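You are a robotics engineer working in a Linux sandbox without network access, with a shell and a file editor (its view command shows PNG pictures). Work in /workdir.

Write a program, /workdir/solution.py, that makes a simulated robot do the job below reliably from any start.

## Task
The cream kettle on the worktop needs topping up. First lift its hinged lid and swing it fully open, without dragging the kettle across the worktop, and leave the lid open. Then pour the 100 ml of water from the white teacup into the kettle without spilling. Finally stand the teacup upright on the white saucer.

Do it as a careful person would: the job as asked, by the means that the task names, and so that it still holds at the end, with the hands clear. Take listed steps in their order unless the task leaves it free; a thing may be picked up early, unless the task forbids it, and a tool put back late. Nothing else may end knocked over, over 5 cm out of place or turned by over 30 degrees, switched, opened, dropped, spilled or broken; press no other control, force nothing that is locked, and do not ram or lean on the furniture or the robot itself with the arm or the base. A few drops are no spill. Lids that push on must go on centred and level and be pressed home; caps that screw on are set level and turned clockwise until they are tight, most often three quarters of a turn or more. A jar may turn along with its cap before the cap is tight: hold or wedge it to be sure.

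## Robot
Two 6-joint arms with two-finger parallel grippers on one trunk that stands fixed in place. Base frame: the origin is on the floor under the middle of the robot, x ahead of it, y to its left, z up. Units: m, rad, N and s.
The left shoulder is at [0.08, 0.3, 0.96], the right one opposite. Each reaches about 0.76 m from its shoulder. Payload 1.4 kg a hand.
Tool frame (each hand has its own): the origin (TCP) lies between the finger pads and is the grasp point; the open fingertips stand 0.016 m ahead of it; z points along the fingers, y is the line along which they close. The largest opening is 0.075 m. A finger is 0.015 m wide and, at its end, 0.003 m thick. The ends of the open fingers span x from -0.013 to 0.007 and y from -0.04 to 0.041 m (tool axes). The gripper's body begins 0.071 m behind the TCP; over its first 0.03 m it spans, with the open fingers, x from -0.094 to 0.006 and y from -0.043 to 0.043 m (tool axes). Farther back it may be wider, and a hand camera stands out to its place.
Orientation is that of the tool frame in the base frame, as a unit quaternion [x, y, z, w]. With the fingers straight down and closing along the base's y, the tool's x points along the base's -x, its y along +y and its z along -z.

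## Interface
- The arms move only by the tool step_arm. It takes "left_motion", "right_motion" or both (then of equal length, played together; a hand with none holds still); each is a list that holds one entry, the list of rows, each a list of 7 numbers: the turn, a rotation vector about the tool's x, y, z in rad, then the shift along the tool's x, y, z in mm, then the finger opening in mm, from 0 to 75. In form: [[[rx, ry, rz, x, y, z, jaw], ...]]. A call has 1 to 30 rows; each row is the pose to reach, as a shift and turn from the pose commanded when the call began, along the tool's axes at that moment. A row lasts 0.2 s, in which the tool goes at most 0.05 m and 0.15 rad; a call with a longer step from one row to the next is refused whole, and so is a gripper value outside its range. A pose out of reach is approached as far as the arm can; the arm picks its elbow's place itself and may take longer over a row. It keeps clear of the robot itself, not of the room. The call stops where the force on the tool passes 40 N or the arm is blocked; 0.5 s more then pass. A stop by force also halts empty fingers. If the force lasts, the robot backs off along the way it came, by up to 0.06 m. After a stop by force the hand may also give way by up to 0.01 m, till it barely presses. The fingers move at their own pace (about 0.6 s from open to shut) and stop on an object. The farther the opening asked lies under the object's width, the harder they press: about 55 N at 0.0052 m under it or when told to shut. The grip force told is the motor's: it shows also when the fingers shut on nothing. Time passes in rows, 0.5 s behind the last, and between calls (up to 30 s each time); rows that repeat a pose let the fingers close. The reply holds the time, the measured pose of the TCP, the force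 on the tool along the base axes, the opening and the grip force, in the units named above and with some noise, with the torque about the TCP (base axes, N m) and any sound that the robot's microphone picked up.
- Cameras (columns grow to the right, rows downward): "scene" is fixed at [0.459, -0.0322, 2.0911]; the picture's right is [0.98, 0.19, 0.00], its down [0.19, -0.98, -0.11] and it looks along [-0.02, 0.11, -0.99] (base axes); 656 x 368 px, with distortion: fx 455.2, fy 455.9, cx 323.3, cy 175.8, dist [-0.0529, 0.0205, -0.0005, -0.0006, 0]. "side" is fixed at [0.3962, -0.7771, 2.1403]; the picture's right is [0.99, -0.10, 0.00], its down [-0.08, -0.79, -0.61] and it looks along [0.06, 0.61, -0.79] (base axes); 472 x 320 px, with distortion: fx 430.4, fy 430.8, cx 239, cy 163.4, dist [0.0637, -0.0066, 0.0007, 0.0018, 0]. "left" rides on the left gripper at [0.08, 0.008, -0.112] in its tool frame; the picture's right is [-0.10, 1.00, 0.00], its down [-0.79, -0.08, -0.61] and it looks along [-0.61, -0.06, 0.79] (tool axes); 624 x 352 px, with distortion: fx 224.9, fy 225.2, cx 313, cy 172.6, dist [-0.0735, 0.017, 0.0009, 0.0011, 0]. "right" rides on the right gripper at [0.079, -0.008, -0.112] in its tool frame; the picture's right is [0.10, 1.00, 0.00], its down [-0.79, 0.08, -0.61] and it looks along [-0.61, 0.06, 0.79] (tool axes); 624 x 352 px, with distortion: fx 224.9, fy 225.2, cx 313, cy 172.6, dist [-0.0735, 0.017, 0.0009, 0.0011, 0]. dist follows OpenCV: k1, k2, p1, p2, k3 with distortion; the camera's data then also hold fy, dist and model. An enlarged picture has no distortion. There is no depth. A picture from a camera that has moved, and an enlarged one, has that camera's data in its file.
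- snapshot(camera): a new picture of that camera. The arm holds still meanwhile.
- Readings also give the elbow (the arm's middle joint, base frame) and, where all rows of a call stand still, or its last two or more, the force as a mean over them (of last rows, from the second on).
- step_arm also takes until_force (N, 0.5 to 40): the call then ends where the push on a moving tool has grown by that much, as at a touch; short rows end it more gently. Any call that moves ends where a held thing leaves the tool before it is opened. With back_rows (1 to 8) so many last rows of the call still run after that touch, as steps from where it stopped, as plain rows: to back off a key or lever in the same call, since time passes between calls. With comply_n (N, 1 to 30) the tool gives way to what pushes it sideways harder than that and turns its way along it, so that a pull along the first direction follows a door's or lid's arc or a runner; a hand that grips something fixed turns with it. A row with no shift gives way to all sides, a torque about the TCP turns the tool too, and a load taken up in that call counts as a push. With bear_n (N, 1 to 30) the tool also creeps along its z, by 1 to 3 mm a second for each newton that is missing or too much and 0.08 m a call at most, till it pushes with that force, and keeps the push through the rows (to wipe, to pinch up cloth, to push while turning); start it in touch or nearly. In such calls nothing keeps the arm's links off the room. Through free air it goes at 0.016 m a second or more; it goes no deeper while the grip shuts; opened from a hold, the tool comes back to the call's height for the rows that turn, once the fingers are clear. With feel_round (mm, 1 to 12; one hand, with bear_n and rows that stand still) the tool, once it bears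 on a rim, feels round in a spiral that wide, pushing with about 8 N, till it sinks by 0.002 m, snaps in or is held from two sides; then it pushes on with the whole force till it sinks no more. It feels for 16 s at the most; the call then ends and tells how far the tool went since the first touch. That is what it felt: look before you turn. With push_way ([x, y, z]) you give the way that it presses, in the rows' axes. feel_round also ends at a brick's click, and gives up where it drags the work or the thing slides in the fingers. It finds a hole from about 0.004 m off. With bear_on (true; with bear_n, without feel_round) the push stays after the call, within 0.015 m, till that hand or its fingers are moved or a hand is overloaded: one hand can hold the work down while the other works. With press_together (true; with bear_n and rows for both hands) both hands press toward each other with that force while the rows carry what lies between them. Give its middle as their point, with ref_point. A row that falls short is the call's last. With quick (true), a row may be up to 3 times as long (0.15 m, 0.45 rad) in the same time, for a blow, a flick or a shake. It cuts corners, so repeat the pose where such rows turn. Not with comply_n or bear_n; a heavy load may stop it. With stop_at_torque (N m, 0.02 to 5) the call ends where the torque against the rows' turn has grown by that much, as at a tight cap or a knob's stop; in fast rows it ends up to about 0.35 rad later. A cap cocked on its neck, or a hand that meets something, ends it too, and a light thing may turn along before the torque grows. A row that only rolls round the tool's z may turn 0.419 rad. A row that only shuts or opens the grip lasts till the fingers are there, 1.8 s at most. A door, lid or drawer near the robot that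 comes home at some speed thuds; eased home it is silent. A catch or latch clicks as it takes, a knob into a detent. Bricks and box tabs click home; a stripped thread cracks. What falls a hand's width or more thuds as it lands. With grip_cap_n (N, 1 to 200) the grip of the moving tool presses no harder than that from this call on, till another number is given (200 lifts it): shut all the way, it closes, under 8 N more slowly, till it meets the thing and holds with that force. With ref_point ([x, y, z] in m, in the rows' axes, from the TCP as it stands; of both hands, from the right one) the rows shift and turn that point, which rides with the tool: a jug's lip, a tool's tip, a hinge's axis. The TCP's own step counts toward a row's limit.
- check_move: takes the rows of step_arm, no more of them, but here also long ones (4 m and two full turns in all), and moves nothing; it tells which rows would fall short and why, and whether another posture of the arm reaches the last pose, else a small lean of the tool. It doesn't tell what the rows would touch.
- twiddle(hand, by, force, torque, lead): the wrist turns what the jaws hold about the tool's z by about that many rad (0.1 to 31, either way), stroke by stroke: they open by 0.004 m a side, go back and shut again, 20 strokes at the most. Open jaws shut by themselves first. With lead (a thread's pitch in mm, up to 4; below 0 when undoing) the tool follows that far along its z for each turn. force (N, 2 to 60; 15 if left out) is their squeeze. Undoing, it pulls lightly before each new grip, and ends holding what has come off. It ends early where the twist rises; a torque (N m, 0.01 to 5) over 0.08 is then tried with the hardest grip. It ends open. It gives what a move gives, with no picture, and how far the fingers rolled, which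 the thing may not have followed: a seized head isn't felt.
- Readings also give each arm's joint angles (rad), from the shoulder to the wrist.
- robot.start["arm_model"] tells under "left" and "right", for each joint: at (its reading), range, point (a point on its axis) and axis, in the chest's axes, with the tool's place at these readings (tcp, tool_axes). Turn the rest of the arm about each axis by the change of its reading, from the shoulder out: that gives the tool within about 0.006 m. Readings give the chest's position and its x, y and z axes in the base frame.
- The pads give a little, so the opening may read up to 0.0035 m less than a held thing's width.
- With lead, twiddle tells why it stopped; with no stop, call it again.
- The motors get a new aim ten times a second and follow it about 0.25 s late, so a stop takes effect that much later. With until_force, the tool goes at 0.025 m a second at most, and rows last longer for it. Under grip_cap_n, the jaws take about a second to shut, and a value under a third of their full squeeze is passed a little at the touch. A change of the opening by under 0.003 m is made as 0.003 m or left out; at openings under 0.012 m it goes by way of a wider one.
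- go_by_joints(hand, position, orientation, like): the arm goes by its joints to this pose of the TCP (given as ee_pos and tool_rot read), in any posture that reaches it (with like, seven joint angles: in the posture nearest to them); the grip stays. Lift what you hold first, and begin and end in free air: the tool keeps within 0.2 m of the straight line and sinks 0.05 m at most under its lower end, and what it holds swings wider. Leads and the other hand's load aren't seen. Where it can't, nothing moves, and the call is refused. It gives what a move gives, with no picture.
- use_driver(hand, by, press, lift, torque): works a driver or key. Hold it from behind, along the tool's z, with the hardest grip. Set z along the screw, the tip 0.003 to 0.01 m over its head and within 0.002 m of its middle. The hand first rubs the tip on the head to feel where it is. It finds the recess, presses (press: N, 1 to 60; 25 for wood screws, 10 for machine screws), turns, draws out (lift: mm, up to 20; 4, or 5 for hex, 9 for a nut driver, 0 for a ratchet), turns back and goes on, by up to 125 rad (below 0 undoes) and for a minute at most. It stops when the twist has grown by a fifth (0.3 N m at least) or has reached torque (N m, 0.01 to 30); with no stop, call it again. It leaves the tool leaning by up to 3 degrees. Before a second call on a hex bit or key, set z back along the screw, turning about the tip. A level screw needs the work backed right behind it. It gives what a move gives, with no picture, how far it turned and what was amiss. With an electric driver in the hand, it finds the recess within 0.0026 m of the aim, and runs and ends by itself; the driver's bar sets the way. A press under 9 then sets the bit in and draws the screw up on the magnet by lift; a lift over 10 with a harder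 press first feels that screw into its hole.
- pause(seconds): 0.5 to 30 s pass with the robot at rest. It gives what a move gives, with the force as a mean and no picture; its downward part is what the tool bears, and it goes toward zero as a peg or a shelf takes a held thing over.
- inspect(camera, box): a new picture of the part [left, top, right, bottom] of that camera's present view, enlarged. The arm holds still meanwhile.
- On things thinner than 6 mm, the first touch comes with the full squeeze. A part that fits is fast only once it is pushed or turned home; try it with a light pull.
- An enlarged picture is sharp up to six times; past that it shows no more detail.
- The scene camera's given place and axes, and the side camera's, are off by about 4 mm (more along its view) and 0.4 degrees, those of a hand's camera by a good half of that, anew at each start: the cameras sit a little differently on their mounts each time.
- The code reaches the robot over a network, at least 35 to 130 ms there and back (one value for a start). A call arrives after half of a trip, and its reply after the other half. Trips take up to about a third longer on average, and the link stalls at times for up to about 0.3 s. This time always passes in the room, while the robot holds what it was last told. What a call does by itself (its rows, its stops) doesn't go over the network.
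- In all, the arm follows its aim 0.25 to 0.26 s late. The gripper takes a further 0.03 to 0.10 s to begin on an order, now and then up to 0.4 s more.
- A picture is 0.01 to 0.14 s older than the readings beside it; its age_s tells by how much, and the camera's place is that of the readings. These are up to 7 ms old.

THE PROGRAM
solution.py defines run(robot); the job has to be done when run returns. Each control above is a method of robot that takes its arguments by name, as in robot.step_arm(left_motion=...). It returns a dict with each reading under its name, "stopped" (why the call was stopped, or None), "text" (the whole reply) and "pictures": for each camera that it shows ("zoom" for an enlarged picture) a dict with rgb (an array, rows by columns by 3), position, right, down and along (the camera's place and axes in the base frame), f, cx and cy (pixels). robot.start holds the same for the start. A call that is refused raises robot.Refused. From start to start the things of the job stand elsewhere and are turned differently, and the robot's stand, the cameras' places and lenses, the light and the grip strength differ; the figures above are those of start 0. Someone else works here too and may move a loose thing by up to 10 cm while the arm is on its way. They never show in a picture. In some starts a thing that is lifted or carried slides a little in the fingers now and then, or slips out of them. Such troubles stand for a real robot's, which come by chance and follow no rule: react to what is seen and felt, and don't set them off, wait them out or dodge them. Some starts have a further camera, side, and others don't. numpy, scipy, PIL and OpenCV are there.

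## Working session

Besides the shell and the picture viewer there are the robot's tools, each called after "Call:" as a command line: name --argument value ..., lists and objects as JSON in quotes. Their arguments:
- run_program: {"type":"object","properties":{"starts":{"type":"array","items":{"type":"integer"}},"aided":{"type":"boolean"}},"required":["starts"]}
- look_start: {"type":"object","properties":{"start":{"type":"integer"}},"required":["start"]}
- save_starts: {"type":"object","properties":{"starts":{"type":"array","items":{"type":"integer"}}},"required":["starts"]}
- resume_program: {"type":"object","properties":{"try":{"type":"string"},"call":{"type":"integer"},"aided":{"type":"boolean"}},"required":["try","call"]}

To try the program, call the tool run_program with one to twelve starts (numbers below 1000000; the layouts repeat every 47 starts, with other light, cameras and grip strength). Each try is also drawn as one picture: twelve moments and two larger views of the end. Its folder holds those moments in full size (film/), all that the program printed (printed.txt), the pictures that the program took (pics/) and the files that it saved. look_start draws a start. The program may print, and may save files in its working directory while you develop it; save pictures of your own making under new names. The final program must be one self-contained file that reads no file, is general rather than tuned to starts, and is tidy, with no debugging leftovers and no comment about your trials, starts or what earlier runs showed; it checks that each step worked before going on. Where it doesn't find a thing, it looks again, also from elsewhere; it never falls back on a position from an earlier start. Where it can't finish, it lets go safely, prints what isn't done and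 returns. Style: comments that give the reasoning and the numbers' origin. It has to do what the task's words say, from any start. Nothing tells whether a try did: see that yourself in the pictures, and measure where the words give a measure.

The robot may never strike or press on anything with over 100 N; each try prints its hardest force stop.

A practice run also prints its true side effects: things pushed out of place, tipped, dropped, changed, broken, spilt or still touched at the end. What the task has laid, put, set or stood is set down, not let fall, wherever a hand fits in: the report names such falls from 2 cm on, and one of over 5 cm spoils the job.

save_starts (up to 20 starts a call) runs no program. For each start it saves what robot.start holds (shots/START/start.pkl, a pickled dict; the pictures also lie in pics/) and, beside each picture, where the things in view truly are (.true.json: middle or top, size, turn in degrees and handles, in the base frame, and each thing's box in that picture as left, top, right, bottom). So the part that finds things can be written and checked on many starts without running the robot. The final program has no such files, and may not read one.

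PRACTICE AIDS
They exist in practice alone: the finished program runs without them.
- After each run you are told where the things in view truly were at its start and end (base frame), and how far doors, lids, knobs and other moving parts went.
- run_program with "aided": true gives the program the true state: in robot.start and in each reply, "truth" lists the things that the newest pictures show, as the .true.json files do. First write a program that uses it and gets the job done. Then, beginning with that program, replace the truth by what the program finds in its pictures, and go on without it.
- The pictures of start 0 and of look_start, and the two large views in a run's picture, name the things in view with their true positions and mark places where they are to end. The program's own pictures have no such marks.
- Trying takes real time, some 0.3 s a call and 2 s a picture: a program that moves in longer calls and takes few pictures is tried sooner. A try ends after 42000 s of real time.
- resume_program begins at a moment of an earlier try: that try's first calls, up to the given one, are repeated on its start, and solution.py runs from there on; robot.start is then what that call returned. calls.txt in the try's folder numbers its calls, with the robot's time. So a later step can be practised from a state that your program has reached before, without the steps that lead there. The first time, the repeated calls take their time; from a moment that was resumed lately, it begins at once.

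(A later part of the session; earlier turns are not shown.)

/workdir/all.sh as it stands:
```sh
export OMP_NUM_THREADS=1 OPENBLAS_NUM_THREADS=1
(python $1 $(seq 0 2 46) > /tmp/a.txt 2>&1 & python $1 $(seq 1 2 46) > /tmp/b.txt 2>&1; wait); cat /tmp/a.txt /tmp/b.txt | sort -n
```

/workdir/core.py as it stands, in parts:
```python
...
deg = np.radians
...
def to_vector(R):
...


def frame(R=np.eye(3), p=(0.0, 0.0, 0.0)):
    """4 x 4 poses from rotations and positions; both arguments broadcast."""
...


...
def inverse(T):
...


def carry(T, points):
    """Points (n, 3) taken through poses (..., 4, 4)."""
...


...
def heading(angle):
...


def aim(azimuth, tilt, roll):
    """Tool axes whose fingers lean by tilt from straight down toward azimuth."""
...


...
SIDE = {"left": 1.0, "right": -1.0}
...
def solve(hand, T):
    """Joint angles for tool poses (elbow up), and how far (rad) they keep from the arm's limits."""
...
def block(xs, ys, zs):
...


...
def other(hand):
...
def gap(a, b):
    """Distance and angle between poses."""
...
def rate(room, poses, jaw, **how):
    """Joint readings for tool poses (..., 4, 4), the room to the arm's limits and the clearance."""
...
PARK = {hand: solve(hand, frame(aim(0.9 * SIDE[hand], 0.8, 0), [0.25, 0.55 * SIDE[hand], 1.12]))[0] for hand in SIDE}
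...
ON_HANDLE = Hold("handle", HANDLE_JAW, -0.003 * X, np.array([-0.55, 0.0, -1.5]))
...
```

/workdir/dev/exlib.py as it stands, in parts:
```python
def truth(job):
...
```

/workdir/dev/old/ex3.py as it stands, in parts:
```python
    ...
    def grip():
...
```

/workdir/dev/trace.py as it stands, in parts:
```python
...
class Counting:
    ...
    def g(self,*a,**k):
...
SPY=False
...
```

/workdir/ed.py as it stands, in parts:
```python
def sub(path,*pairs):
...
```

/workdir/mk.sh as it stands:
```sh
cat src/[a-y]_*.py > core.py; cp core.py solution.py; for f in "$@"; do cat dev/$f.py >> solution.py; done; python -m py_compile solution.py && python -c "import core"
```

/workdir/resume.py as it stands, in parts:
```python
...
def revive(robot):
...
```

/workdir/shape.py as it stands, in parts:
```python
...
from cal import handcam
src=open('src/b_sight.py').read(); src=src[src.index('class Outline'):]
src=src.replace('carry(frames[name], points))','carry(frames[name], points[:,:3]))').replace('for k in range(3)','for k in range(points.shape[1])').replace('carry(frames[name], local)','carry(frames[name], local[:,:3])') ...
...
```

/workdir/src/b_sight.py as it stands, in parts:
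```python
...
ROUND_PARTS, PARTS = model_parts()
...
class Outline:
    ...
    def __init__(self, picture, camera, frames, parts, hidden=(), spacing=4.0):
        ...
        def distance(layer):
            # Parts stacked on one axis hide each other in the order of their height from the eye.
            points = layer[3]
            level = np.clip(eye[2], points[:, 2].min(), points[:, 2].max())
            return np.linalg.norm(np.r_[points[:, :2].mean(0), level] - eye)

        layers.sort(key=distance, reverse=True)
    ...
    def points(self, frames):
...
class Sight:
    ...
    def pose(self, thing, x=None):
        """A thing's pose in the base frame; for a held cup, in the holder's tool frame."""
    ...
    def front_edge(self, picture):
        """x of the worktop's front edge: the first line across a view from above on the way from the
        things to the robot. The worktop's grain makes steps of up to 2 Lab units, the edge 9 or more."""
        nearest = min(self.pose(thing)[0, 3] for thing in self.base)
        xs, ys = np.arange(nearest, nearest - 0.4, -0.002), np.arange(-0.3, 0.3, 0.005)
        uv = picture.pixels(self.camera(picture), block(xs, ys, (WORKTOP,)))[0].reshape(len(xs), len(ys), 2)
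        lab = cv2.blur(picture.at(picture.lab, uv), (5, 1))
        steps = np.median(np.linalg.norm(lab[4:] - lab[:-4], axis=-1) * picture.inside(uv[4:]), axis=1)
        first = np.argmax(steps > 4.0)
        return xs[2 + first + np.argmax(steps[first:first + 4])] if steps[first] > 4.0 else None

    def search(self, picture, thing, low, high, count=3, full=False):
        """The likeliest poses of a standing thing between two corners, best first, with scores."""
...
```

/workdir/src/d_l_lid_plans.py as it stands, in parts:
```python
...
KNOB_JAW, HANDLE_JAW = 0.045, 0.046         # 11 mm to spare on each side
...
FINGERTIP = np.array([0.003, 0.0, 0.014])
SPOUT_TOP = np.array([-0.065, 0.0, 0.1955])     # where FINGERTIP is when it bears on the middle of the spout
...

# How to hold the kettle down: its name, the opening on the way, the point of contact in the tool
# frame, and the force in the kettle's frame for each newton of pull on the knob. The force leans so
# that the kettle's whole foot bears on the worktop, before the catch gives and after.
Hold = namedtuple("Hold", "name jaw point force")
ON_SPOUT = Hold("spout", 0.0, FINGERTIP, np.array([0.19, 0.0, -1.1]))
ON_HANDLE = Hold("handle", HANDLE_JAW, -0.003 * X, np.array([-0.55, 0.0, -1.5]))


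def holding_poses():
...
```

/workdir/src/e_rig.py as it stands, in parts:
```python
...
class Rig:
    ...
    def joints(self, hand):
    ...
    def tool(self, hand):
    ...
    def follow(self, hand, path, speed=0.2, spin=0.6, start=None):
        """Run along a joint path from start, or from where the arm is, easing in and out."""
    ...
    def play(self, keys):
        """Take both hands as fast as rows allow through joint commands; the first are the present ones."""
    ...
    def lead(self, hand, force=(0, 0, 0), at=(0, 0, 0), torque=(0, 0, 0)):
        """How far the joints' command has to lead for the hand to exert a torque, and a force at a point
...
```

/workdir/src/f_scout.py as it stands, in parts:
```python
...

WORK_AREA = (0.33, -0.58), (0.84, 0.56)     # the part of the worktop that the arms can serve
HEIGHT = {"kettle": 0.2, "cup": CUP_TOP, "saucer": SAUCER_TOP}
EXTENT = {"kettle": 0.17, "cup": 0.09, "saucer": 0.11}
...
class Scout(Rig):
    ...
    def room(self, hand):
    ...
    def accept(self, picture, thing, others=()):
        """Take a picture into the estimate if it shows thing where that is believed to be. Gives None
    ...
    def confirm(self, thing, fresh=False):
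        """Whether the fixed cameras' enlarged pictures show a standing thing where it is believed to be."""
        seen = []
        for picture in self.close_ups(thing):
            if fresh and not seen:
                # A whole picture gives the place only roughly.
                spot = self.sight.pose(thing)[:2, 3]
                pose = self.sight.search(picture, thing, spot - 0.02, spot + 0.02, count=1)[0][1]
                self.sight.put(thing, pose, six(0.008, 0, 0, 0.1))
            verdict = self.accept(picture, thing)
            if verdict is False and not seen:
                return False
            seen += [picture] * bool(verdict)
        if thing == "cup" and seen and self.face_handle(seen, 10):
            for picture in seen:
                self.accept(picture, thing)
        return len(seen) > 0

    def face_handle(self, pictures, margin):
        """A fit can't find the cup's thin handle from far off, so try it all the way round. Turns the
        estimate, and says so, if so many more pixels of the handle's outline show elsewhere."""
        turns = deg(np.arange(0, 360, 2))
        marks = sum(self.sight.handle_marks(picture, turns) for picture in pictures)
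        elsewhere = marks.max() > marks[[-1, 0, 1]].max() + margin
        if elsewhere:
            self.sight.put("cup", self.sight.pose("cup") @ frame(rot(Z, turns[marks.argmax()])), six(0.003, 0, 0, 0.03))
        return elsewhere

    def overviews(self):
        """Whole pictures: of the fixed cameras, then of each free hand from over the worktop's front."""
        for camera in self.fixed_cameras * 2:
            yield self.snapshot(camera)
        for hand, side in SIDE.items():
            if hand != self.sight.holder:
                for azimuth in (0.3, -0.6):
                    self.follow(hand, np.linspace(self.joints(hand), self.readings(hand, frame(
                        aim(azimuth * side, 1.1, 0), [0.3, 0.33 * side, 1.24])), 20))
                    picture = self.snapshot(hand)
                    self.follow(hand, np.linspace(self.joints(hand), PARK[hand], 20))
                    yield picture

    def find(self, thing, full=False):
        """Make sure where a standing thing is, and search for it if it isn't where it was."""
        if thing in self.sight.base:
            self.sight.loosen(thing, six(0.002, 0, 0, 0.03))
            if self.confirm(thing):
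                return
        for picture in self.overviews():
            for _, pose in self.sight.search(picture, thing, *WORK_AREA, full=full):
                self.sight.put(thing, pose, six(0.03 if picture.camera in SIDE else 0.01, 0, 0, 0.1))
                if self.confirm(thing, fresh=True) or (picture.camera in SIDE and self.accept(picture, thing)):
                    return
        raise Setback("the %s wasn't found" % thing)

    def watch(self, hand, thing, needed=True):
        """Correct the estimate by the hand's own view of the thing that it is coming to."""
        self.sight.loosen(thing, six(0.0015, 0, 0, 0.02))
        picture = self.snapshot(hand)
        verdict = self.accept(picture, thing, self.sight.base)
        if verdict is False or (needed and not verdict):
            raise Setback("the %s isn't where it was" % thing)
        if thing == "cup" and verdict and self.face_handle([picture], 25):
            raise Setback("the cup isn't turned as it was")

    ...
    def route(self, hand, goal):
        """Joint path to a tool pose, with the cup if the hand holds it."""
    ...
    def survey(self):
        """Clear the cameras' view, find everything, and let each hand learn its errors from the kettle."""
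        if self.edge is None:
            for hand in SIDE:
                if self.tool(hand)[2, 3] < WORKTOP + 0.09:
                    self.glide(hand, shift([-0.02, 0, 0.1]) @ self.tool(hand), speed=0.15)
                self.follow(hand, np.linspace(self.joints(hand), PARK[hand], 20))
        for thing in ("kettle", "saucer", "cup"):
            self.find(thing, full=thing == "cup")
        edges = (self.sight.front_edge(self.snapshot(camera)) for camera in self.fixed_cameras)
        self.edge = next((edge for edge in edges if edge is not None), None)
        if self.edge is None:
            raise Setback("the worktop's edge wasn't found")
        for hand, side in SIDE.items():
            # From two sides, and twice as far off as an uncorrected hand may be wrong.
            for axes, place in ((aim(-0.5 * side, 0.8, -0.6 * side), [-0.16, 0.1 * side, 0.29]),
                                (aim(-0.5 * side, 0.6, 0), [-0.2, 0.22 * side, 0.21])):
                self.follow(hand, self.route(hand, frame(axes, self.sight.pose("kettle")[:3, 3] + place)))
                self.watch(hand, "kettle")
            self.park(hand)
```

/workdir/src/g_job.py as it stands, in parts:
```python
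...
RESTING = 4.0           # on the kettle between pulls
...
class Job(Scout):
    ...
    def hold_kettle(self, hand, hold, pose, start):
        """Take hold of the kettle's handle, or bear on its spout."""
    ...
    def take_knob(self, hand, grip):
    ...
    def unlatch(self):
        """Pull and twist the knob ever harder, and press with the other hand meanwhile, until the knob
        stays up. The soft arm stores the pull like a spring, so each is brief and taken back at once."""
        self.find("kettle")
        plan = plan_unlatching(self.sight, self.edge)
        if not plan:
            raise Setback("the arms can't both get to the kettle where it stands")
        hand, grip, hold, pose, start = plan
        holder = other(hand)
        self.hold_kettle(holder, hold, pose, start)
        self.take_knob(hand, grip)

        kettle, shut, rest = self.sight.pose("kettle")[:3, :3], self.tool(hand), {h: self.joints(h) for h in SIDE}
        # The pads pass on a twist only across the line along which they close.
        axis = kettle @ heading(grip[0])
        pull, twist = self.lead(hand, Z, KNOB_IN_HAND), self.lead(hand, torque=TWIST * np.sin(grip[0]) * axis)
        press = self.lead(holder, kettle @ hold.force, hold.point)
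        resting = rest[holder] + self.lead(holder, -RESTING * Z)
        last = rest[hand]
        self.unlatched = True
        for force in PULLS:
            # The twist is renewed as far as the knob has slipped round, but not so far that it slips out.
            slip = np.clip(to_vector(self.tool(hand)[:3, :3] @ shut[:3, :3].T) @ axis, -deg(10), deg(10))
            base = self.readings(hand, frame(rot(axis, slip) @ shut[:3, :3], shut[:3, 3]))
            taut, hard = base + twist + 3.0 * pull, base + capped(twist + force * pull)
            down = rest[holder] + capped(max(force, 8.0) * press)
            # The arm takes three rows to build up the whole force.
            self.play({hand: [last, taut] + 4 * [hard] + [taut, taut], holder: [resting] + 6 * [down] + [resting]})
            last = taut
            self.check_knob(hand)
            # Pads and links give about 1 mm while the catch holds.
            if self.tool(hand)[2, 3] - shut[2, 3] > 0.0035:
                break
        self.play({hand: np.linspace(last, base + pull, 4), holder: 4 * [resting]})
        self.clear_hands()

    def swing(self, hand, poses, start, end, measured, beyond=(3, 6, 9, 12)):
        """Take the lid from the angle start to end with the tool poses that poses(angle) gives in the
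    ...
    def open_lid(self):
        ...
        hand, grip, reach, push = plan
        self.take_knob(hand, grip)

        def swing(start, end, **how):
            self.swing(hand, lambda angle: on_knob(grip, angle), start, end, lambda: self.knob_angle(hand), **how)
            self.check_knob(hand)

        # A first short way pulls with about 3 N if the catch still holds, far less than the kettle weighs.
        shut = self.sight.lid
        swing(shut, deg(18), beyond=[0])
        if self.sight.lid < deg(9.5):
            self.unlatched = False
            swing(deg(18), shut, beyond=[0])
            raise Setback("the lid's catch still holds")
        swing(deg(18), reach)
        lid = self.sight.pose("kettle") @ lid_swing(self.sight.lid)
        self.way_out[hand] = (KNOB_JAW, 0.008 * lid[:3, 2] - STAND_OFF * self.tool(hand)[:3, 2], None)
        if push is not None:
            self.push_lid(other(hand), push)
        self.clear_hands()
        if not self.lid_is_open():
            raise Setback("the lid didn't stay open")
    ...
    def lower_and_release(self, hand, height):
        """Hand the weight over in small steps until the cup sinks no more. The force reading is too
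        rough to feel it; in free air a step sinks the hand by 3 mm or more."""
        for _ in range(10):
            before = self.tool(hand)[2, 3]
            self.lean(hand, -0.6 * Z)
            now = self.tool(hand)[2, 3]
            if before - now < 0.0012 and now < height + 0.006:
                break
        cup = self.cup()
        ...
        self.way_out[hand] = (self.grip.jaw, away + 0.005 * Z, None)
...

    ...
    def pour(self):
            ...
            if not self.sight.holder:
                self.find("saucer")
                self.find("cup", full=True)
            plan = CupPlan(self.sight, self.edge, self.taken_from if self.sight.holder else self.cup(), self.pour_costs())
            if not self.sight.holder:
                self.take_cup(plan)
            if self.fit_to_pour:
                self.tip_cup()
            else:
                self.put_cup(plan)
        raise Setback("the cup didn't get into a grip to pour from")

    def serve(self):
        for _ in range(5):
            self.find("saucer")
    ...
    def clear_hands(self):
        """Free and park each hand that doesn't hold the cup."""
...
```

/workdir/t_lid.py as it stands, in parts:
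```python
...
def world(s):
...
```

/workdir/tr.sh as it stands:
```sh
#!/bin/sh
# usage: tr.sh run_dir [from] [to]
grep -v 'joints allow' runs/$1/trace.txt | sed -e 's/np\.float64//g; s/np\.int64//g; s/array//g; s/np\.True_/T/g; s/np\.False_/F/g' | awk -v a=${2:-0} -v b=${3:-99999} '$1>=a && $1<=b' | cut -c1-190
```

```bash
cd /workdir && python resume.py 042_start15 45 && cat > dev/ex.py <<'EOF'

def experiment(robot):
    job=revive(robot); h='right'; K=job.sight.pose('kettle')[:3,:3]; q=job.joints(h); T0={x:job.tool(x) for x in SIDE}
    L=lambda f,t=0: job.lead(h,K@np.array(f,float),ON_HANDLE.point,t*K[:,1])
    last=q+L([0,0,-4]); base=q
    def go(lead,tag):
        nonlocal last
        job.play({h:[last]+[base+lead]*6}); last=base+lead
        print(tag,np.round(1000*K.T@(job.tool(h)-T0[h])[:3,3],1),'rot %.1f'%np.degrees(to_vector(job.tool(h)[:3,:3]@T0[h][:3,:3].T)@K[:,1]),truth(job))
    for t in (-0.3,-0.5,-0.7,-0.9): go(L([0,0,-8],t),'torque %.1f'%t)
    for fz,fxs in((12,(3,5,7,9,11,13)),):
        for fx in fxs: go(L([-fx,0,-fz]),'fz %d fx %d'%(fz,fx))
    go(L([0,0,-4]),'rest'); base=job.joints(h); last=base+L([0,0,-4])
    for fz,fxs in((2,(2,3,4,5,6,7)),):
        for fx in fxs: go(L([-fx,0,-fz]),'fz %d fx %d'%(fz,fx))
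EOF
sh mk.sh trace state exlib ex
```

```text
(no output)
```

Call:
resume_program --try "042_start15" --call 45 --aided true

```text
start 15: the program ran to its end; ended at 102 s after 34 calls; force stops 0; side effects: kettle is still touched; picture: runs/043_start15/film.png
truly, at the start (base frame, m): kettle lid middle [0.571, 0.012, 1.109], turned to -0.0 degrees (shut 0.0, open 82.0); teacup middle [0.615, 0.268, 0.941], turned 94.0 degrees; kettle middle [0.543, 0.007, 1.008], turned -169.0 degrees; saucer middle [0.529, -0.275, 0.92], turned -105.0 degrees; dishwasher power button middle [0.4, 0.22, 0.771], slid to -0.0 (shut 0.0, open 0.002); dishwasher program dial middle [0.391, 0.16, 0.777], turned to 0.0 degrees (shut 0.0, open 240.0); dishwasher start button middle [0.4, -0.12, 0.771], slid to -0.0 (shut 0.0, open 0.002); kettle switch middle [0.502, 0.098, 0.932], turned to -0.0 degrees (shut 0.0, open 14.0); top right waiters' station drawer middle [0.626, -0.422, 0.788], slid to 0.0 (shut 0.0, open 0.475); second right waiters' station drawer middle [0.626, -0.422, 0.642], slid to 0.0 (shut 0.0, open 0.475); kettle base middle [0.757, -0.302, 0.921], turned -90.0 degrees
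truly, at the end (base frame, m): kettle lid middle [0.579, 0.012, 1.109], turned to -0.0 degrees (shut 0.0, open 82.0); teacup middle [0.615, 0.268, 0.941], turned 94.0 degrees; kettle middle [0.551, 0.008, 1.008], turned -170.0 degrees; saucer middle [0.529, -0.275, 0.92], turned -105.0 degrees; kettle switch middle [0.51, 0.099, 0.932], turned to 0.0 degrees (shut 0.0, open 14.0); dishwasher start button middle [0.4, -0.12, 0.771], slid to -0.0 (shut 0.0, open 0.002); dishwasher program dial middle [0.391, 0.16, 0.777], turned to 0.0 degrees (shut 0.0, open 240.0); dishwasher power button middle [0.4, 0.22, 0.771], slid to -0.0 (shut 0.0, open 0.002); kettle base middle [0.757, -0.302, 0.921], turned -90.0 degrees; dishwasher tablet middle [0.908, 0.036, 0.925], turned 180.0 degrees; ramekin middle [0.908, 0.05, 0.933], turned 180.0 degrees; dishwasher tablet middle [0.908, 0.064, 0.925], turned 180.0 degrees
truly, parts that move: kettle lid turns from 0 (shut) to 82 (open) degrees: -0 at the start, -0 to -0 on the way, -0 at the end; dishwasher power button slides from 0 (shut) to 2 (open) mm: -0 at the start, -0 to -0 on the way, -0 at the end; dishwasher program dial turns from 0 (shut) to 240 (open) degrees: 0 at the start, 0 to 0 on the way, 0 at the end; dishwasher start button slides from 0 (shut) to 2 (open) mm: -0 at the start, -0 to -0 on the way, -0 at the end; kettle switch turns from 0 (shut) to 14 (open) degrees: -0 at the start, -0 to -0 on the way, 0 at the end; top right waiters' station drawer slides from 0 (shut) to 475 (open) mm: 0 at the start, 0 to 0 on the way, 0 at the end; second right waiters' station drawer slides from 0 (shut) to 475 (open) mm: 0 at the start, 0 to 0 on the way, 0 at the end; coffee machine pod lever turns from 0 (shut)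 to 95 (open) degrees: -0 at the start, -0 to -0 on the way, -0 at the end
torque -0.3 [ 0.6 -0.3 -1.5] rot -0.3 lid -0.0 piv [0.513, 0.002, 1.109] tilt 0 yaw -170.0
torque -0.5 [ 0.8 -0.6 -2. ] rot -0.4 lid -0.0 piv [0.513, 0.002, 1.109] tilt 0 yaw -170.0
torque -0.7 [ 0.6 -0.2 -2. ] rot -0.5 lid -0.0 piv [0.513, 0.002, 1.109] tilt 0 yaw -170.0
torque -0.9 [ 0.8 -0.2 -3. ] rot -0.6 lid -0.0 piv [0.513, 0.002, 1.109] tilt 0 yaw -169.0
fz 12 fx 3 [ 0.7  0.  -3.3] rot -0.6 lid -0.0 piv [0.513, 0.002, 1.109] tilt 0 yaw -169.0
fz 12 fx 5 [-0.9  0.5 -4. ] rot -0.6 lid -0.0 piv [0.515, 0.002, 1.109] tilt 0 yaw -170.0
fz 12 fx 7 [-2.7  0.4 -2.4] rot -0.3 lid -0.0 piv [0.516, 0.002, 1.109] tilt 0 yaw -170.0
fz 12 fx 9 [-4.5  0.8 -3.3] rot 0.0 lid -0.0 piv [0.518, 0.003, 1.109] tilt 0 yaw -170.0
fz 12 fx 11 [-6.5  1.5 -2.8] rot 0.2 lid -0.0 piv [0.519, 0.003, 1.109] tilt 0 yaw -170.0
fz 12 fx 13 [-8.1  2.9 -3.1] rot 0.4 lid -0.0 piv [0.521, 0.003, 1.109] tilt 0 yaw -170.0
rest [-6.7 -1.6  1.5] rot 0.9 lid -0.0 piv [0.521, 0.003, 1.109] tilt 0 yaw -170.0
fz 2 fx 2 [-7.3  0.4  1.6] rot 1.2 lid -0.0 piv [0.521, 0.003, 1.109] tilt 0 yaw -170.0
fz 2 fx 3 [-7.8  1.3  1.6] rot 1.2 lid -0.0 piv [0.521, 0.003, 1.109] tilt 0 yaw -170.0
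fz 2 fx 4 [-7.9  1.1  2. ] rot 1.3 lid -0.0 piv [0.521, 0.003, 1.109] tilt 0 yaw -170.0
fz 2 fx 5 [-7.9  1.2  2. ] rot 1.3 lid -0.0 piv [0.521, 0.003, 1.109] tilt 0 yaw -170.0
fz 2 fx 6 [-7.9  1.2  2. ] rot 1.3 lid -0.0 piv [0.521, 0.003, 1.109] tilt 0 yaw -170.0
fz 2 fx 7 [-8.4  2.2  2. ] rot 1.3 lid -0.0 piv [0.521, 0.003, 1.109] tilt 0 yaw -170.0
```

```bash
cd /workdir && cat > dev/ex.py <<'EOF'

def experiment(robot):
    job=revive(robot); h='right'; K=job.sight.pose('kettle')[:3,:3]; q=job.joints(h); T0={x:job.tool(x) for x in SIDE}
    L=lambda f,t=0: job.lead(h,K@np.array(f,float),ON_HANDLE.point,t*K[:,1])
    last=q+L([0,0,-4]); base=q
    def go(lead,tag):
        nonlocal last
        job.play({h:[last]+[base+lead]*6}); last=base+lead
        print(tag,np.round(1000*K.T@(job.tool(h)-T0[h])[:3,3],1),'rot %.1f'%np.degrees(to_vector(job.tool(h)[:3,:3]@T0[h][:3,:3].T)@K[:,1]),np.round(K.T@job.reading[h+'_contact_force']),truth(job))
    for f in (2,4,6,8,10): go(L([0,0,f],0.08*f),'up %.1f'%f)
    go(L([0,0,-4]),'rest')
    for t in (-1.0,-1.3,-1.6,-1.9): go(L([0,0,-9],t),'torque %.1f'%t)
EOF
sh mk.sh trace state exlib ex
```

```text
(no output)
```

Call:
resume_program --try "042_start15" --call 45 --aided true

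```text
start 15: the program ran to its end; ended at 77 s after 5 calls; force stops 0; side effects: kettle is still touched; picture: runs/044_start15/film.png
truly, at the start (base frame, m): kettle lid middle [0.571, 0.012, 1.109], turned to -0.0 degrees (shut 0.0, open 82.0); teacup middle [0.615, 0.268, 0.941], turned 94.0 degrees; kettle middle [0.543, 0.007, 1.008], turned -169.0 degrees; saucer middle [0.529, -0.275, 0.92], turned -105.0 degrees; dishwasher power button middle [0.4, 0.22, 0.771], slid to -0.0 (shut 0.0, open 0.002); dishwasher program dial middle [0.391, 0.16, 0.777], turned to 0.0 degrees (shut 0.0, open 240.0); dishwasher start button middle [0.4, -0.12, 0.771], slid to -0.0 (shut 0.0, open 0.002); kettle switch middle [0.502, 0.098, 0.932], turned to -0.0 degrees (shut 0.0, open 14.0); top right waiters' station drawer middle [0.626, -0.422, 0.788], slid to 0.0 (shut 0.0, open 0.475); second right waiters' station drawer middle [0.626, -0.422, 0.642], slid to 0.0 (shut 0.0, open 0.475); kettle base middle [0.757, -0.302, 0.921], turned -90.0 degrees
truly, at the end (base frame, m): kettle lid middle [0.571, 0.012, 1.109], turned to -0.0 degrees (shut 0.0, open 82.0); teacup middle [0.615, 0.268, 0.941], turned 94.0 degrees; kettle middle [0.544, 0.008, 1.008], turned -169.0 degrees; saucer middle [0.529, -0.275, 0.92], turned -105.0 degrees; kettle switch middle [0.502, 0.098, 0.932], turned to 0.0 degrees (shut 0.0, open 14.0); kettle base middle [0.757, -0.302, 0.921], turned -90.0 degrees
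truly, parts that move: kettle lid turns from 0 (shut) to 82 (open) degrees: -0 at the start, -0 to -0 on the way, -0 at the end; dishwasher power button slides from 0 (shut) to 2 (open) mm: -0 at the start, -0 to -0 on the way, -0 at the end; dishwasher program dial turns from 0 (shut) to 240 (open) degrees: 0 at the start, 0 to 0 on the way, 0 at the end; dishwasher start button slides from 0 (shut) to 2 (open) mm: -0 at the start, -0 to -0 on the way, -0 at the end; kettle switch turns from 0 (shut) to 14 (open) degrees: -0 at the start, -0 to -0 on the way, 0 at the end; top right waiters' station drawer slides from 0 (shut) to 475 (open) mm: 0 at the start, 0 to 0 on the way, 0 at the end; second right waiters' station drawer slides from 0 (shut) to 475 (open) mm: 0 at the start, 0 to 0 on the way, 0 at the end
up 2.0 [-0.4  0.2  4.2] rot 0.6 [ 4.  1. -2.] lid -0.0 piv [0.514, 0.002, 1.109] tilt 0 yaw -169.0
up 4.0 [-0.9  0.6  4.3] rot 0.8 [ 2. -1. -2.] lid -0.0 piv [0.514, 0.002, 1.109] tilt 0 yaw -169.0
SETBACK the arm stopped (stopped in row 6 (right hand): the arm was blocked; the commanded pose is now the measured one)
```

```bash
cd /workdir && cat > /tmp/e.py <<'EOF'
from ed import sub
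sub('src/d_l_lid_plans.py',
('''# How to hold the kettle down: its name, the opening on the way, the point of contact in the tool
# frame, and the force in the kettle's frame for each newton of pull on the knob. The force leans so
# that the kettle's whole foot bears on the worktop, before the catch gives and after.
Hold = namedtuple("Hold", "name jaw point force")
ON_SPOUT = Hold("spout", 0.0, FINGERTIP, np.array([0.19, 0.0, -1.1]))
ON_HANDLE = Hold("handle", HANDLE_JAW, -0.003 * X, np.array([-0.55, 0.0, -1.5]))
''','''# How to hold the kettle down: its name, the opening on the way, the point of contact in the tool
# frame, and in the kettle's frame the force for each newton of pull on the knob and a point on its
# line. That line meets the foot well ahead of its middle, so that the kettle stands flat before the
# catch gives and after. At the handle this takes a torque, which the pads pass on.
Hold = namedtuple("Hold", "name jaw point force through")
ON_SPOUT = Hold("spout", 0.0, FINGERTIP, np.array([0.19, 0.0, -1.1]), SPOUT_TOP)
ON_HANDLE = Hold("handle", HANDLE_JAW, -0.003 * X, -0.85 * Z, -0.05 * X)
'''))
sub('src/g_job.py',
('''        """Pull and twist the knob ever harder, and press with the other hand meanwhile, until the knob
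        stays up. The soft arm stores the pull like a spring, so each is brief and taken back at once."""
        self.find("kettle")''','''        self.find("kettle")'''),
('''        holder = other(hand)
        self.hold_kettle(holder, hold, pose, start)
        self.take_knob(hand, grip)

        kettle, shut, rest = self.sight.pose("kettle")[:3, :3], self.tool(hand), {h: self.joints(h) for h in SIDE}
''','''        self.hold_kettle(other(hand), hold, pose, start)
        self.take_knob(hand, grip)
        self.unlatched = True       # the swing finds out if it isn't so
        self.work_catch(hand, grip, hold)
        self.clear_hands()

    def work_catch(self, hand, grip, hold):
        """Pull and twist the knob ever harder, and press with the other hand meanwhile, until the knob
        stays up. The soft arm stores the pull like a spring, so each is brief and taken back at once."""
        holder, kettle, shut = other(hand), self.sight.pose("kettle"), self.tool(hand)
'''),
("axis = kettle @ heading(grip[0])","axis = kettle[:3, :3] @ heading(grip[0])"),
('''        press = self.lead(holder, kettle @ hold.force, hold.point)
        resting = rest[holder] + self.lead(holder, -RESTING * Z)
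        last = rest[hand]
        self.unlatched = True
''','''        through = carry(inverse(self.tool(holder)) @ kettle, hold.through[None])[0]
        press, rest = self.lead(holder, kettle[:3, :3] @ hold.force, through), self.joints(holder)
        resting, last = rest + self.lead(holder, -RESTING * Z), self.joints(hand)
'''),
('''            slip = np.clip(to_vector(self.tool(hand)[:3, :3] @ shut[:3, :3].T) @ axis, -deg(10), deg(10))
''','''            before = self.tool(hand)
            slip = np.clip(to_vector(before[:3, :3] @ shut[:3, :3].T) @ axis, -deg(10), deg(10))
'''),
("down = rest[holder] + capped","down = rest + capped"),
('''            # Pads and links give about 1 mm while the catch holds.
            if self.tool(hand)[2, 3] - shut[2, 3] > 0.0035:
                break
''','''            # While the catch holds, the pads creep by up to 2 mm a pull; the freed knob jumps by 5 or more.
            if self.tool(hand)[2, 3] > min(before[2, 3] + 0.0035, shut[2, 3] + 0.008):
                break
'''),
('''holder: 4 * [resting]})
        self.clear_hands()
''','''holder: 4 * [resting]})
'''))
EOF
python /tmp/e.py; python resume.py 042_start15 64; cat > dev/ex.py <<'EOF'

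def experiment(robot):
    global SPY; SPY=True
    job=revive(robot); job.work_catch('left',deg([97.5,80,0]),ON_HANDLE)
EOF
sh mk.sh trace state exlib ex
```

```text
(no output)
```

Call:
resume_program --try "042_start15" --call 64 --aided true

```text
start 15: the program ran to its end; ended at 124 s after 17 calls; force stops 0; side effects: kettle lid is still touched; kettle is still touched; picture: runs/045_start15/film.png
truly, at the start (base frame, m): kettle lid middle [0.571, 0.012, 1.109], turned to -0.0 degrees (shut 0.0, open 82.0); teacup middle [0.615, 0.268, 0.941], turned 94.0 degrees; kettle middle [0.543, 0.007, 1.008], turned -169.0 degrees; saucer middle [0.529, -0.275, 0.92], turned -105.0 degrees; dishwasher power button middle [0.4, 0.22, 0.771], slid to -0.0 (shut 0.0, open 0.002); dishwasher program dial middle [0.391, 0.16, 0.777], turned to 0.0 degrees (shut 0.0, open 240.0); dishwasher start button middle [0.4, -0.12, 0.771], slid to -0.0 (shut 0.0, open 0.002); kettle switch middle [0.502, 0.098, 0.932], turned to -0.0 degrees (shut 0.0, open 14.0); top right waiters' station drawer middle [0.626, -0.422, 0.788], slid to 0.0 (shut 0.0, open 0.475); second right waiters' station drawer middle [0.626, -0.422, 0.642], slid to 0.0 (shut 0.0, open 0.475); kettle base middle [0.757, -0.302, 0.921], turned -90.0 degrees
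truly, at the end (base frame, m): kettle lid middle [0.572, 0.011, 1.112], turned to 3.5 degrees (shut 0.0, open 82.0); teacup middle [0.615, 0.268, 0.941], turned 94.0 degrees; kettle middle [0.545, 0.006, 1.008], turned -170.0 degrees; saucer middle [0.529, -0.275, 0.92], turned -105.0 degrees; kettle switch middle [0.504, 0.097, 0.932], turned to 0.0 degrees (shut 0.0, open 14.0); lid middle [0.898, 0.2, 1.12], turned -90.0 degrees; dishwasher tablet middle [0.908, 0.036, 0.925], turned 180.0 degrees; ramekin middle [0.908, 0.05, 0.933], turned 180.0 degrees; dishwasher tablet middle [0.908, 0.064, 0.925], turned 180.0 degrees; water bottle middle [0.898, 0.2, 1.016], turned -90.0 degrees; kettle base middle [0.757, -0.302, 0.921], turned -90.0 degrees
truly, parts that move: kettle lid turns from 0 (shut) to 82 (open) degrees: -0 at the start, -0 to 3.8 on the way, 3.5 at the end; dishwasher power button slides from 0 (shut) to 2 (open) mm: -0 at the start, -0 to -0 on the way, -0 at the end; dishwasher program dial turns from 0 (shut) to 240 (open) degrees: 0 at the start, 0 to 0 on the way, 0 at the end; dishwasher start button slides from 0 (shut) to 2 (open) mm: -0 at the start, -0 to -0 on the way, -0 at the end; kettle switch turns from 0 (shut) to 14 (open) degrees: -0 at the start, -0 to -0 on the way, 0 at the end; top right waiters' station drawer slides from 0 (shut) to 475 (open) mm: 0 at the start, 0 to 0 on the way, 0 at the end; second right waiters' station drawer slides from 0 (shut) to 475 (open) mm: 0 at the start, 0 to 0 on the way, 0 at the end; washing-up liquid's pump slides from 0 (shut) to 15 (open) mm: -0 at the start, -0 to -0 on the way, -0 at the end
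```

```bash
cd /workdir && ./tr.sh 045_start15
```

```text
 66  knob w23 a-0.0 [-14  -6 220] [ 88   1 177] roll 1 TRUE lid 0.1 piv [0.514, 0.002, 1.109] tilt 0 yaw -169.0
 68  knob w23 a-1.0 [-14  -6 219] [ 88   1 177] roll 1 TRUE lid 0.1 piv [0.514, 0.002, 1.109] tilt 0 yaw -169.0
 70  knob w23 a0.3 [-15  -6 220] [ 87   2 177] roll 1 TRUE lid 0.1 piv [0.514, 0.002, 1.109] tilt 0 yaw -169.0
 72  knob w23 a-0.0 [-14  -6 220] [ 87   2 177] roll 2 TRUE lid 0.1 piv [0.514, 0.002, 1.109] tilt 0 yaw -169.0
 74  knob w23 a-0.5 [-15  -6 219] [ 87   2 177] roll 3 TRUE lid 0.1 piv [0.514, 0.002, 1.109] tilt 0 yaw -169.0
 76  knob w23 a-0.1 [-16  -7 220] [ 87   1 177] roll 4 TRUE lid 0.1 piv [0.514, 0.002, 1.109] tilt 0 yaw -169.0
 78  knob w22 a-0.7 [-15  -6 219] [ 87   2 176] roll 5 TRUE lid 0.1 piv [0.514, 0.002, 1.109] tilt 0 yaw -169.0
 80  knob w22 a3.1 [-15  -5 225] [ 86   3 176] roll 8 TRUE lid 3.8 piv [0.515, 0.001, 1.109] tilt 0 yaw -170.0
```

```bash
cd /workdir && cat > t_tmp.py <<'EOF'
from t_lid import *
R=[]
for s in range(47):
    S,edge=world(s); R.append([S.pose(t)[i,3]-edge*(i==0) for t in PARTS for i in (0,1)]+[edge])
R=np.array(R); print(R.min(0).round(2),R.max(0).round(2))
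from tab import truth
names={}
for s in range(47):
    S,edge=world(s)
    for n,t in truth(s).items():
        c=t['centre']
        if 0.9<c[2]<1.3 and abs(c[1])<0.7: names.setdefault(n,[]).append([c[0]-edge,c[1]])
for n,v in names.items(): v=np.array(v); print(n,len(v),v.min(0).round(2),v.max(0).round(2))
EOF
python t_tmp.py
```

```text
[ 0.11 -0.16  0.04  0.08  0.06 -0.44  0.33] [ 0.37  0.14  0.3   0.45  0.16 -0.12  0.48]
kettle lid 47 [ 0.11 -0.16] [0.37 0.14]
teacup 47 [0.05 0.08] [0.3  0.45]
kettle 47 [ 0.1  -0.15] [0.35 0.16]
saucer 47 [ 0.06 -0.44] [ 0.16 -0.12]
kettle switch 30 [ 0.05 -0.18] [0.37 0.24]
kettle base 27 [ 0.28 -0.4 ] [ 0.38 -0.22]
coffee machine pod lever 6 [ 0.31 -0.6 ] [ 0.31 -0.5 ]
```

```bash
cd /workdir && cat > /tmp/e.py <<'EOF'
from ed import sub
sub('src/b_sight.py',
('''            points = layer[3]
            level = np.clip(eye[2], points[:, 2].min(), points[:, 2].max())
            return np.linalg.norm(np.r_[points[:, :2].mean(0), level] - eye)
''','''            points = layer[3]
            way = np.r_[points[:, :2].mean(0), np.clip(eye[2], points[:, 2].min(), points[:, 2].max())] - eye
            return np.linalg.norm(way) + 0.3 * max(way[2], 0.0)
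'''),
("np.arange(nearest, nearest - 0.4, -0.002)","np.arange(nearest, nearest - 0.5, -0.002)"),
('''        nearest = min(self.pose(thing)[0, 3] for thing in self.base)
''','''        nearest = self.pose("kettle")[0, 3]
'''),
("on the way from the\n        things to the robot.","on the way from the\n        kettle to the robot."))
sub('src/f_scout.py',
('''WORK_AREA = (0.33, -0.58), (0.84, 0.56)     # the part of the worktop that the arms can serve
''','''WORK_AREA = (0.33, -0.58), (0.86, 0.56)     # the part of the worktop that the arms can serve
CLEAR_DEPTH = 0.42      # farther behind its front edge stand bottles and a dish as wide and white as the cup
'''),
('''        if thing == "cup" and seen and self.face_handle(seen, 10):
            for picture in seen:
                self.accept(picture, thing)
        return len(seen) > 0
''','''        if thing == "cup" and seen:
            here, best = self.face_handle(seen, 10)
            for picture in seen if best > here + 10 else ():
                self.accept(picture, thing)
            return best > 8
        return len(seen) > 0
'''),
('''        """A fit can't find the cup's thin handle from far off, so try it all the way round. Turns the
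        estimate, and says so, if so many more pixels of the handle's outline show elsewhere."""
''','''        """A fit can't find the cup's thin handle from far off, so try it all the way round. Gives the
        marks where it is believed and the best ones; if these lead by margin, the estimate turns."""
'''),
('''        elsewhere = marks.max() > marks[[-1, 0, 1]].max() + margin
        if elsewhere:
''','''        here = marks[[-1, 0, 1]].max()
        if marks.max() > here + margin:
'''),
("        return elsewhere\n","        return here, marks.max()\n"),
('''verdict and self.face_handle([picture], 25):''','''verdict and np.diff(self.face_handle([picture], 25)) > 25:'''),
('''        for picture in self.overviews():
            for _, pose in self.sight.search(picture, thing, *WORK_AREA, full=full):
''','''        low, high = np.array(WORK_AREA)
        if thing != "kettle":
            high[0] = self.edge + CLEAR_DEPTH
        for picture in self.overviews():
            for _, pose in self.sight.search(picture, thing, low, high, full=full):
'''),
('''        for thing in ("kettle", "saucer", "cup"):
            self.find(thing, full=thing == "cup")
        edges =''','''        self.find("kettle")
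        edges ='''),
('''        for hand, side in SIDE.items():
            # From two sides, and twice as far off as an uncorrected hand may be wrong.
            for axes, place in ((aim(-0.5 * side, 0.8, -0.6 * side), [-0.16, 0.1 * side, 0.29]),
                                (aim(-0.5 * side, 0.6, 0), [-0.2, 0.22 * side, 0.21])):
                self.follow(hand, self.route(hand, frame(axes, self.sight.pose("kettle")[:3, 3] + place)))
                self.watch(hand, "kettle")
''','''        self.find("saucer")
        self.find("cup", full=True)
        for hand, side in SIDE.items():
            # From two sides, and twice as far off as an uncorrected hand may be wrong.
            for axes, place in ((aim(-0.5 * side, 0.8, -0.6 * side), [-0.16, 0.1 * side, 0.29]),
                                (aim(-0.5 * side, 0.6, 0), [-0.2, 0.22 * side, 0.21])):
                shifts = block(*[np.arange(-0.21, 0.211, 0.03)] * 2, (0.0, 0.04))
                poses = frame(axes, self.sight.pose("kettle")[:3, 3] + place + shifts)
                _, space, clear = rate(self.room(hand), poses, self.jaw[hand])
                worth = np.minimum(space, 0.15) + 3 * np.minimum(clear, 0.05) - 0.3 * np.linalg.norm(shifts, axis=1)
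                self.follow(hand, self.route(hand, poses[worth.argmax()]))
                self.watch(hand, "kettle")
'''))
sub('src/g_job.py',
('''        resting, last = rest + self.lead(holder, -RESTING * Z), self.joints(hand)
''','''        resting, last, limit = rest + self.lead(holder, -RESTING * Z), self.joints(hand), shut[2, 3] + 0.005
'''),
('''            before = self.tool(hand)
            slip = np.clip(to_vector(before[:3, :3] @''','''            slip = np.clip(to_vector(self.tool(hand)[:3, :3] @'''),
('''            # While the catch holds, the pads creep by up to 2 mm a pull; the freed knob jumps by 5 or more.
            if self.tool(hand)[2, 3] > min(before[2, 3] + 0.0035, shut[2, 3] + 0.008):
                break
''','''            # While the catch holds, the pads give by 3 mm at first and 2 mm a pull at most; the freed
            # knob jumps by 5 mm or more.
            if self.tool(hand)[2, 3] > limit:
                break
            limit = min(self.tool(hand)[2, 3] + 0.0035, shut[2, 3] + 0.008)
'''),
('''        shut = self.sight.lid
        swing(shut, deg(18), beyond=[0])
        if self.sight.lid < deg(9.5):
            self.unlatched = False
            swing(deg(18), shut, beyond=[0])
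''','''        swing(self.sight.lid, deg(18), beyond=[0])
        if self.sight.lid < deg(9.5):
            self.unlatched = False
'''))
EOF
python /tmp/e.py; cat > t_dry.py <<'EOF'
"""Dry run of the whole job with perfect tracking and no pictures."""
from t_lid import *
import traceback
class Stub:
    class Refused(Exception): pass
    start={'pictures':{}}
    def pause(s,seconds): return {}
class Dry(Job):
    def __init__(s,n,moved=None):
        super().__init__(Stub()); S,edge=world(n); s.sight=S; s.true_edge=edge; s.log=[]; s.q={h:PARK[h].copy() for h in SIDE}; s.rows=0; s.low=9; s.jawfor=0.023; s.fixed_cameras=['x']
        if moved: moved(S,edge)
        S.front_edge=lambda p:edge; s.edge=edge
    def joints(s,h): return s.q[h]
    def width(s,h): return s.jaw[h] or s.jawfor
    def snapshot(s,c): return None
    def find(s,*a,**k): pass
    def watch(s,h,thing,needed=True):
        if not needed: return
        s.views.append(thing)
    views=[]
    def watch_held(s,*a,**k): pass
    def lean(s,*a): pass
    def work_catch(s,h,g,hold): s.log.append('U%s%d/%d-%s'%(h[0],*np.round(g[:2]*57.3),hold.name[0]))
    def lid_is_open(s): return s.sight.lid>deg(79)
    def push_lid(s,*a): s.log.append('push'); super().push_lid(*a)
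    def take_cup(s,plan):
        if plan.picks: _,h,k,p,f=plan.picks[0]; s.jawfor=0.01; s.log.append('%s%d%s'%(h[0],k,'P'*bool(f)))
        super().take_cup(plan)
    def send(s,moves,**o):
        for h,(poses,origin) in moves.items():
            if np.allclose(origin,np.eye(4)): continue
            d,a=gap(np.r_[[origin],poses[:-1]],poses); assert len(poses)<=30 and d.max()<0.05 and a.max()<0.15,(len(poses),d.max(),a.max())
            q,sp=solve(h,poses); s.q[h]=q[-1]; s.rows+=len(poses)+4
            if sp.min()<-0.02: s.log.append('[lim %.2f]'%sp.min())
def dry(n,moved=None):
    t=time.time(); j=Dry(n,moved)
    for step in (j.survey,j.open_lid,j.pour,j.serve):
        try: step()
        except Setback as e: j.log.append('FAIL %s: %s'%(step.__name__,e)); break
        except Exception: j.log.append('CRASH '+traceback.format_exc()[-400:]); break
    print('%2d'%n,'%3.0fs cpu %3.0fs'%(j.rows*0.2,time.time()-t),*j.log,flush=True)
if __name__=='__main__':
    for n in [int(a) for a in sys.argv[1:]]: dry(n)
EOF
time sh all.sh t_dry.py
```

```text
 0 187s cpu  16s Ur98/87-s l8 l1P
 1 173s cpu  14s Ul278/80-s push l1P
 2 191s cpu  25s Ul105/80-s l7 r2P
 3 179s cpu  16s Ul270/80-s l7 l1P
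 4 152s cpu  12s Ur105/87-s r1P
 5 190s cpu  18s Ur128/87-s l8 l2P
 6 192s cpu  14s Ur225/87-h [lim -0.07] [lim -0.04] l5 r2P
 7 155s cpu  15s Ul98/80-h l2P
 8 186s cpu  15s Ur90/80-s l5 r1P
 9 182s cpu  13s Ul270/80-s l8 r2P
10 185s cpu  19s Ur270/80-h l8 r2P
11 177s cpu  15s Ur90/80-s l4 r1P
12 189s cpu  14s Ur240/87-h r8 r2P
13 217s cpu  20s Ul255/80-s l4 l4 r2P
14 187s cpu  16s Ur263/87-h l4 r2P
15 191s cpu  21s Ul98/80-h l5 r2P
16 192s cpu  19s Ul105/80-h l8 l2P
17 182s cpu  13s Ul270/80-s l1P r0
18 183s cpu  15s Ur248/87-h l0 r2P
19  21s cpu   1s FAIL open_lid: the arms can't both get to the kettle where it stands
20 188s cpu  15s Ul255/80-s l8 r2P
21  22s cpu   1s FAIL open_lid: the arms can't both get to the kettle where it stands
22 190s cpu  17s Ul240/80-s l8 r2P
23 149s cpu  11s Ul263/87-s l2P
24 182s cpu  17s Ul248/87-s l6 r1P
25 183s cpu  19s Ul98/80-h l1P r1
26 181s cpu  14s Ul270/80-s l4 l1P
27 175s cpu  14s Ul278/80-s push l1P
28 210s cpu  15s Ur75/87-s push l5 r1P
29 175s cpu  13s Ul285/87-s push l1P
30 189s cpu  20s Ur128/87-s l7 l2P
31 187s cpu  17s Ul113/87-h l4 l2P
32 187s cpu  13s Ul120/87-h l8 l2P
33 177s cpu  13s Ur90/80-s l0 r1P
34  65s cpu   1s Ul285/87-s FAIL open_lid: no arm can swing the lid where the kettle stands
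35 191s cpu  19s Ul105/87-h l8 l2P
36 187s cpu  13s Ur90/80-s l5 r2P
37 228s cpu  13s Ur218/87-h l5 l2P r0
38 193s cpu  24s Ul98/80-h l7 l2P
39 191s cpu  14s Ul90/87-h l8 l2P
40 187s cpu  10s Ul135/87-h [lim -0.05] l3 l2P
41 209s cpu  14s Ur83/87-s push l5 l1P
42 183s cpu  14s Ul270/80-s l1P r0
43 225s cpu  17s Ul248/80-s l5 l8 r2P
44 185s cpu  15s Ul98/80-h r0 r2P
45 190s cpu  15s Ur105/87-s l5 r2P
46 181s cpu  12s Ul270/80-s l7 l2P
real	6m6.723s
user	11m22.870s
sys	0m3.321s
```

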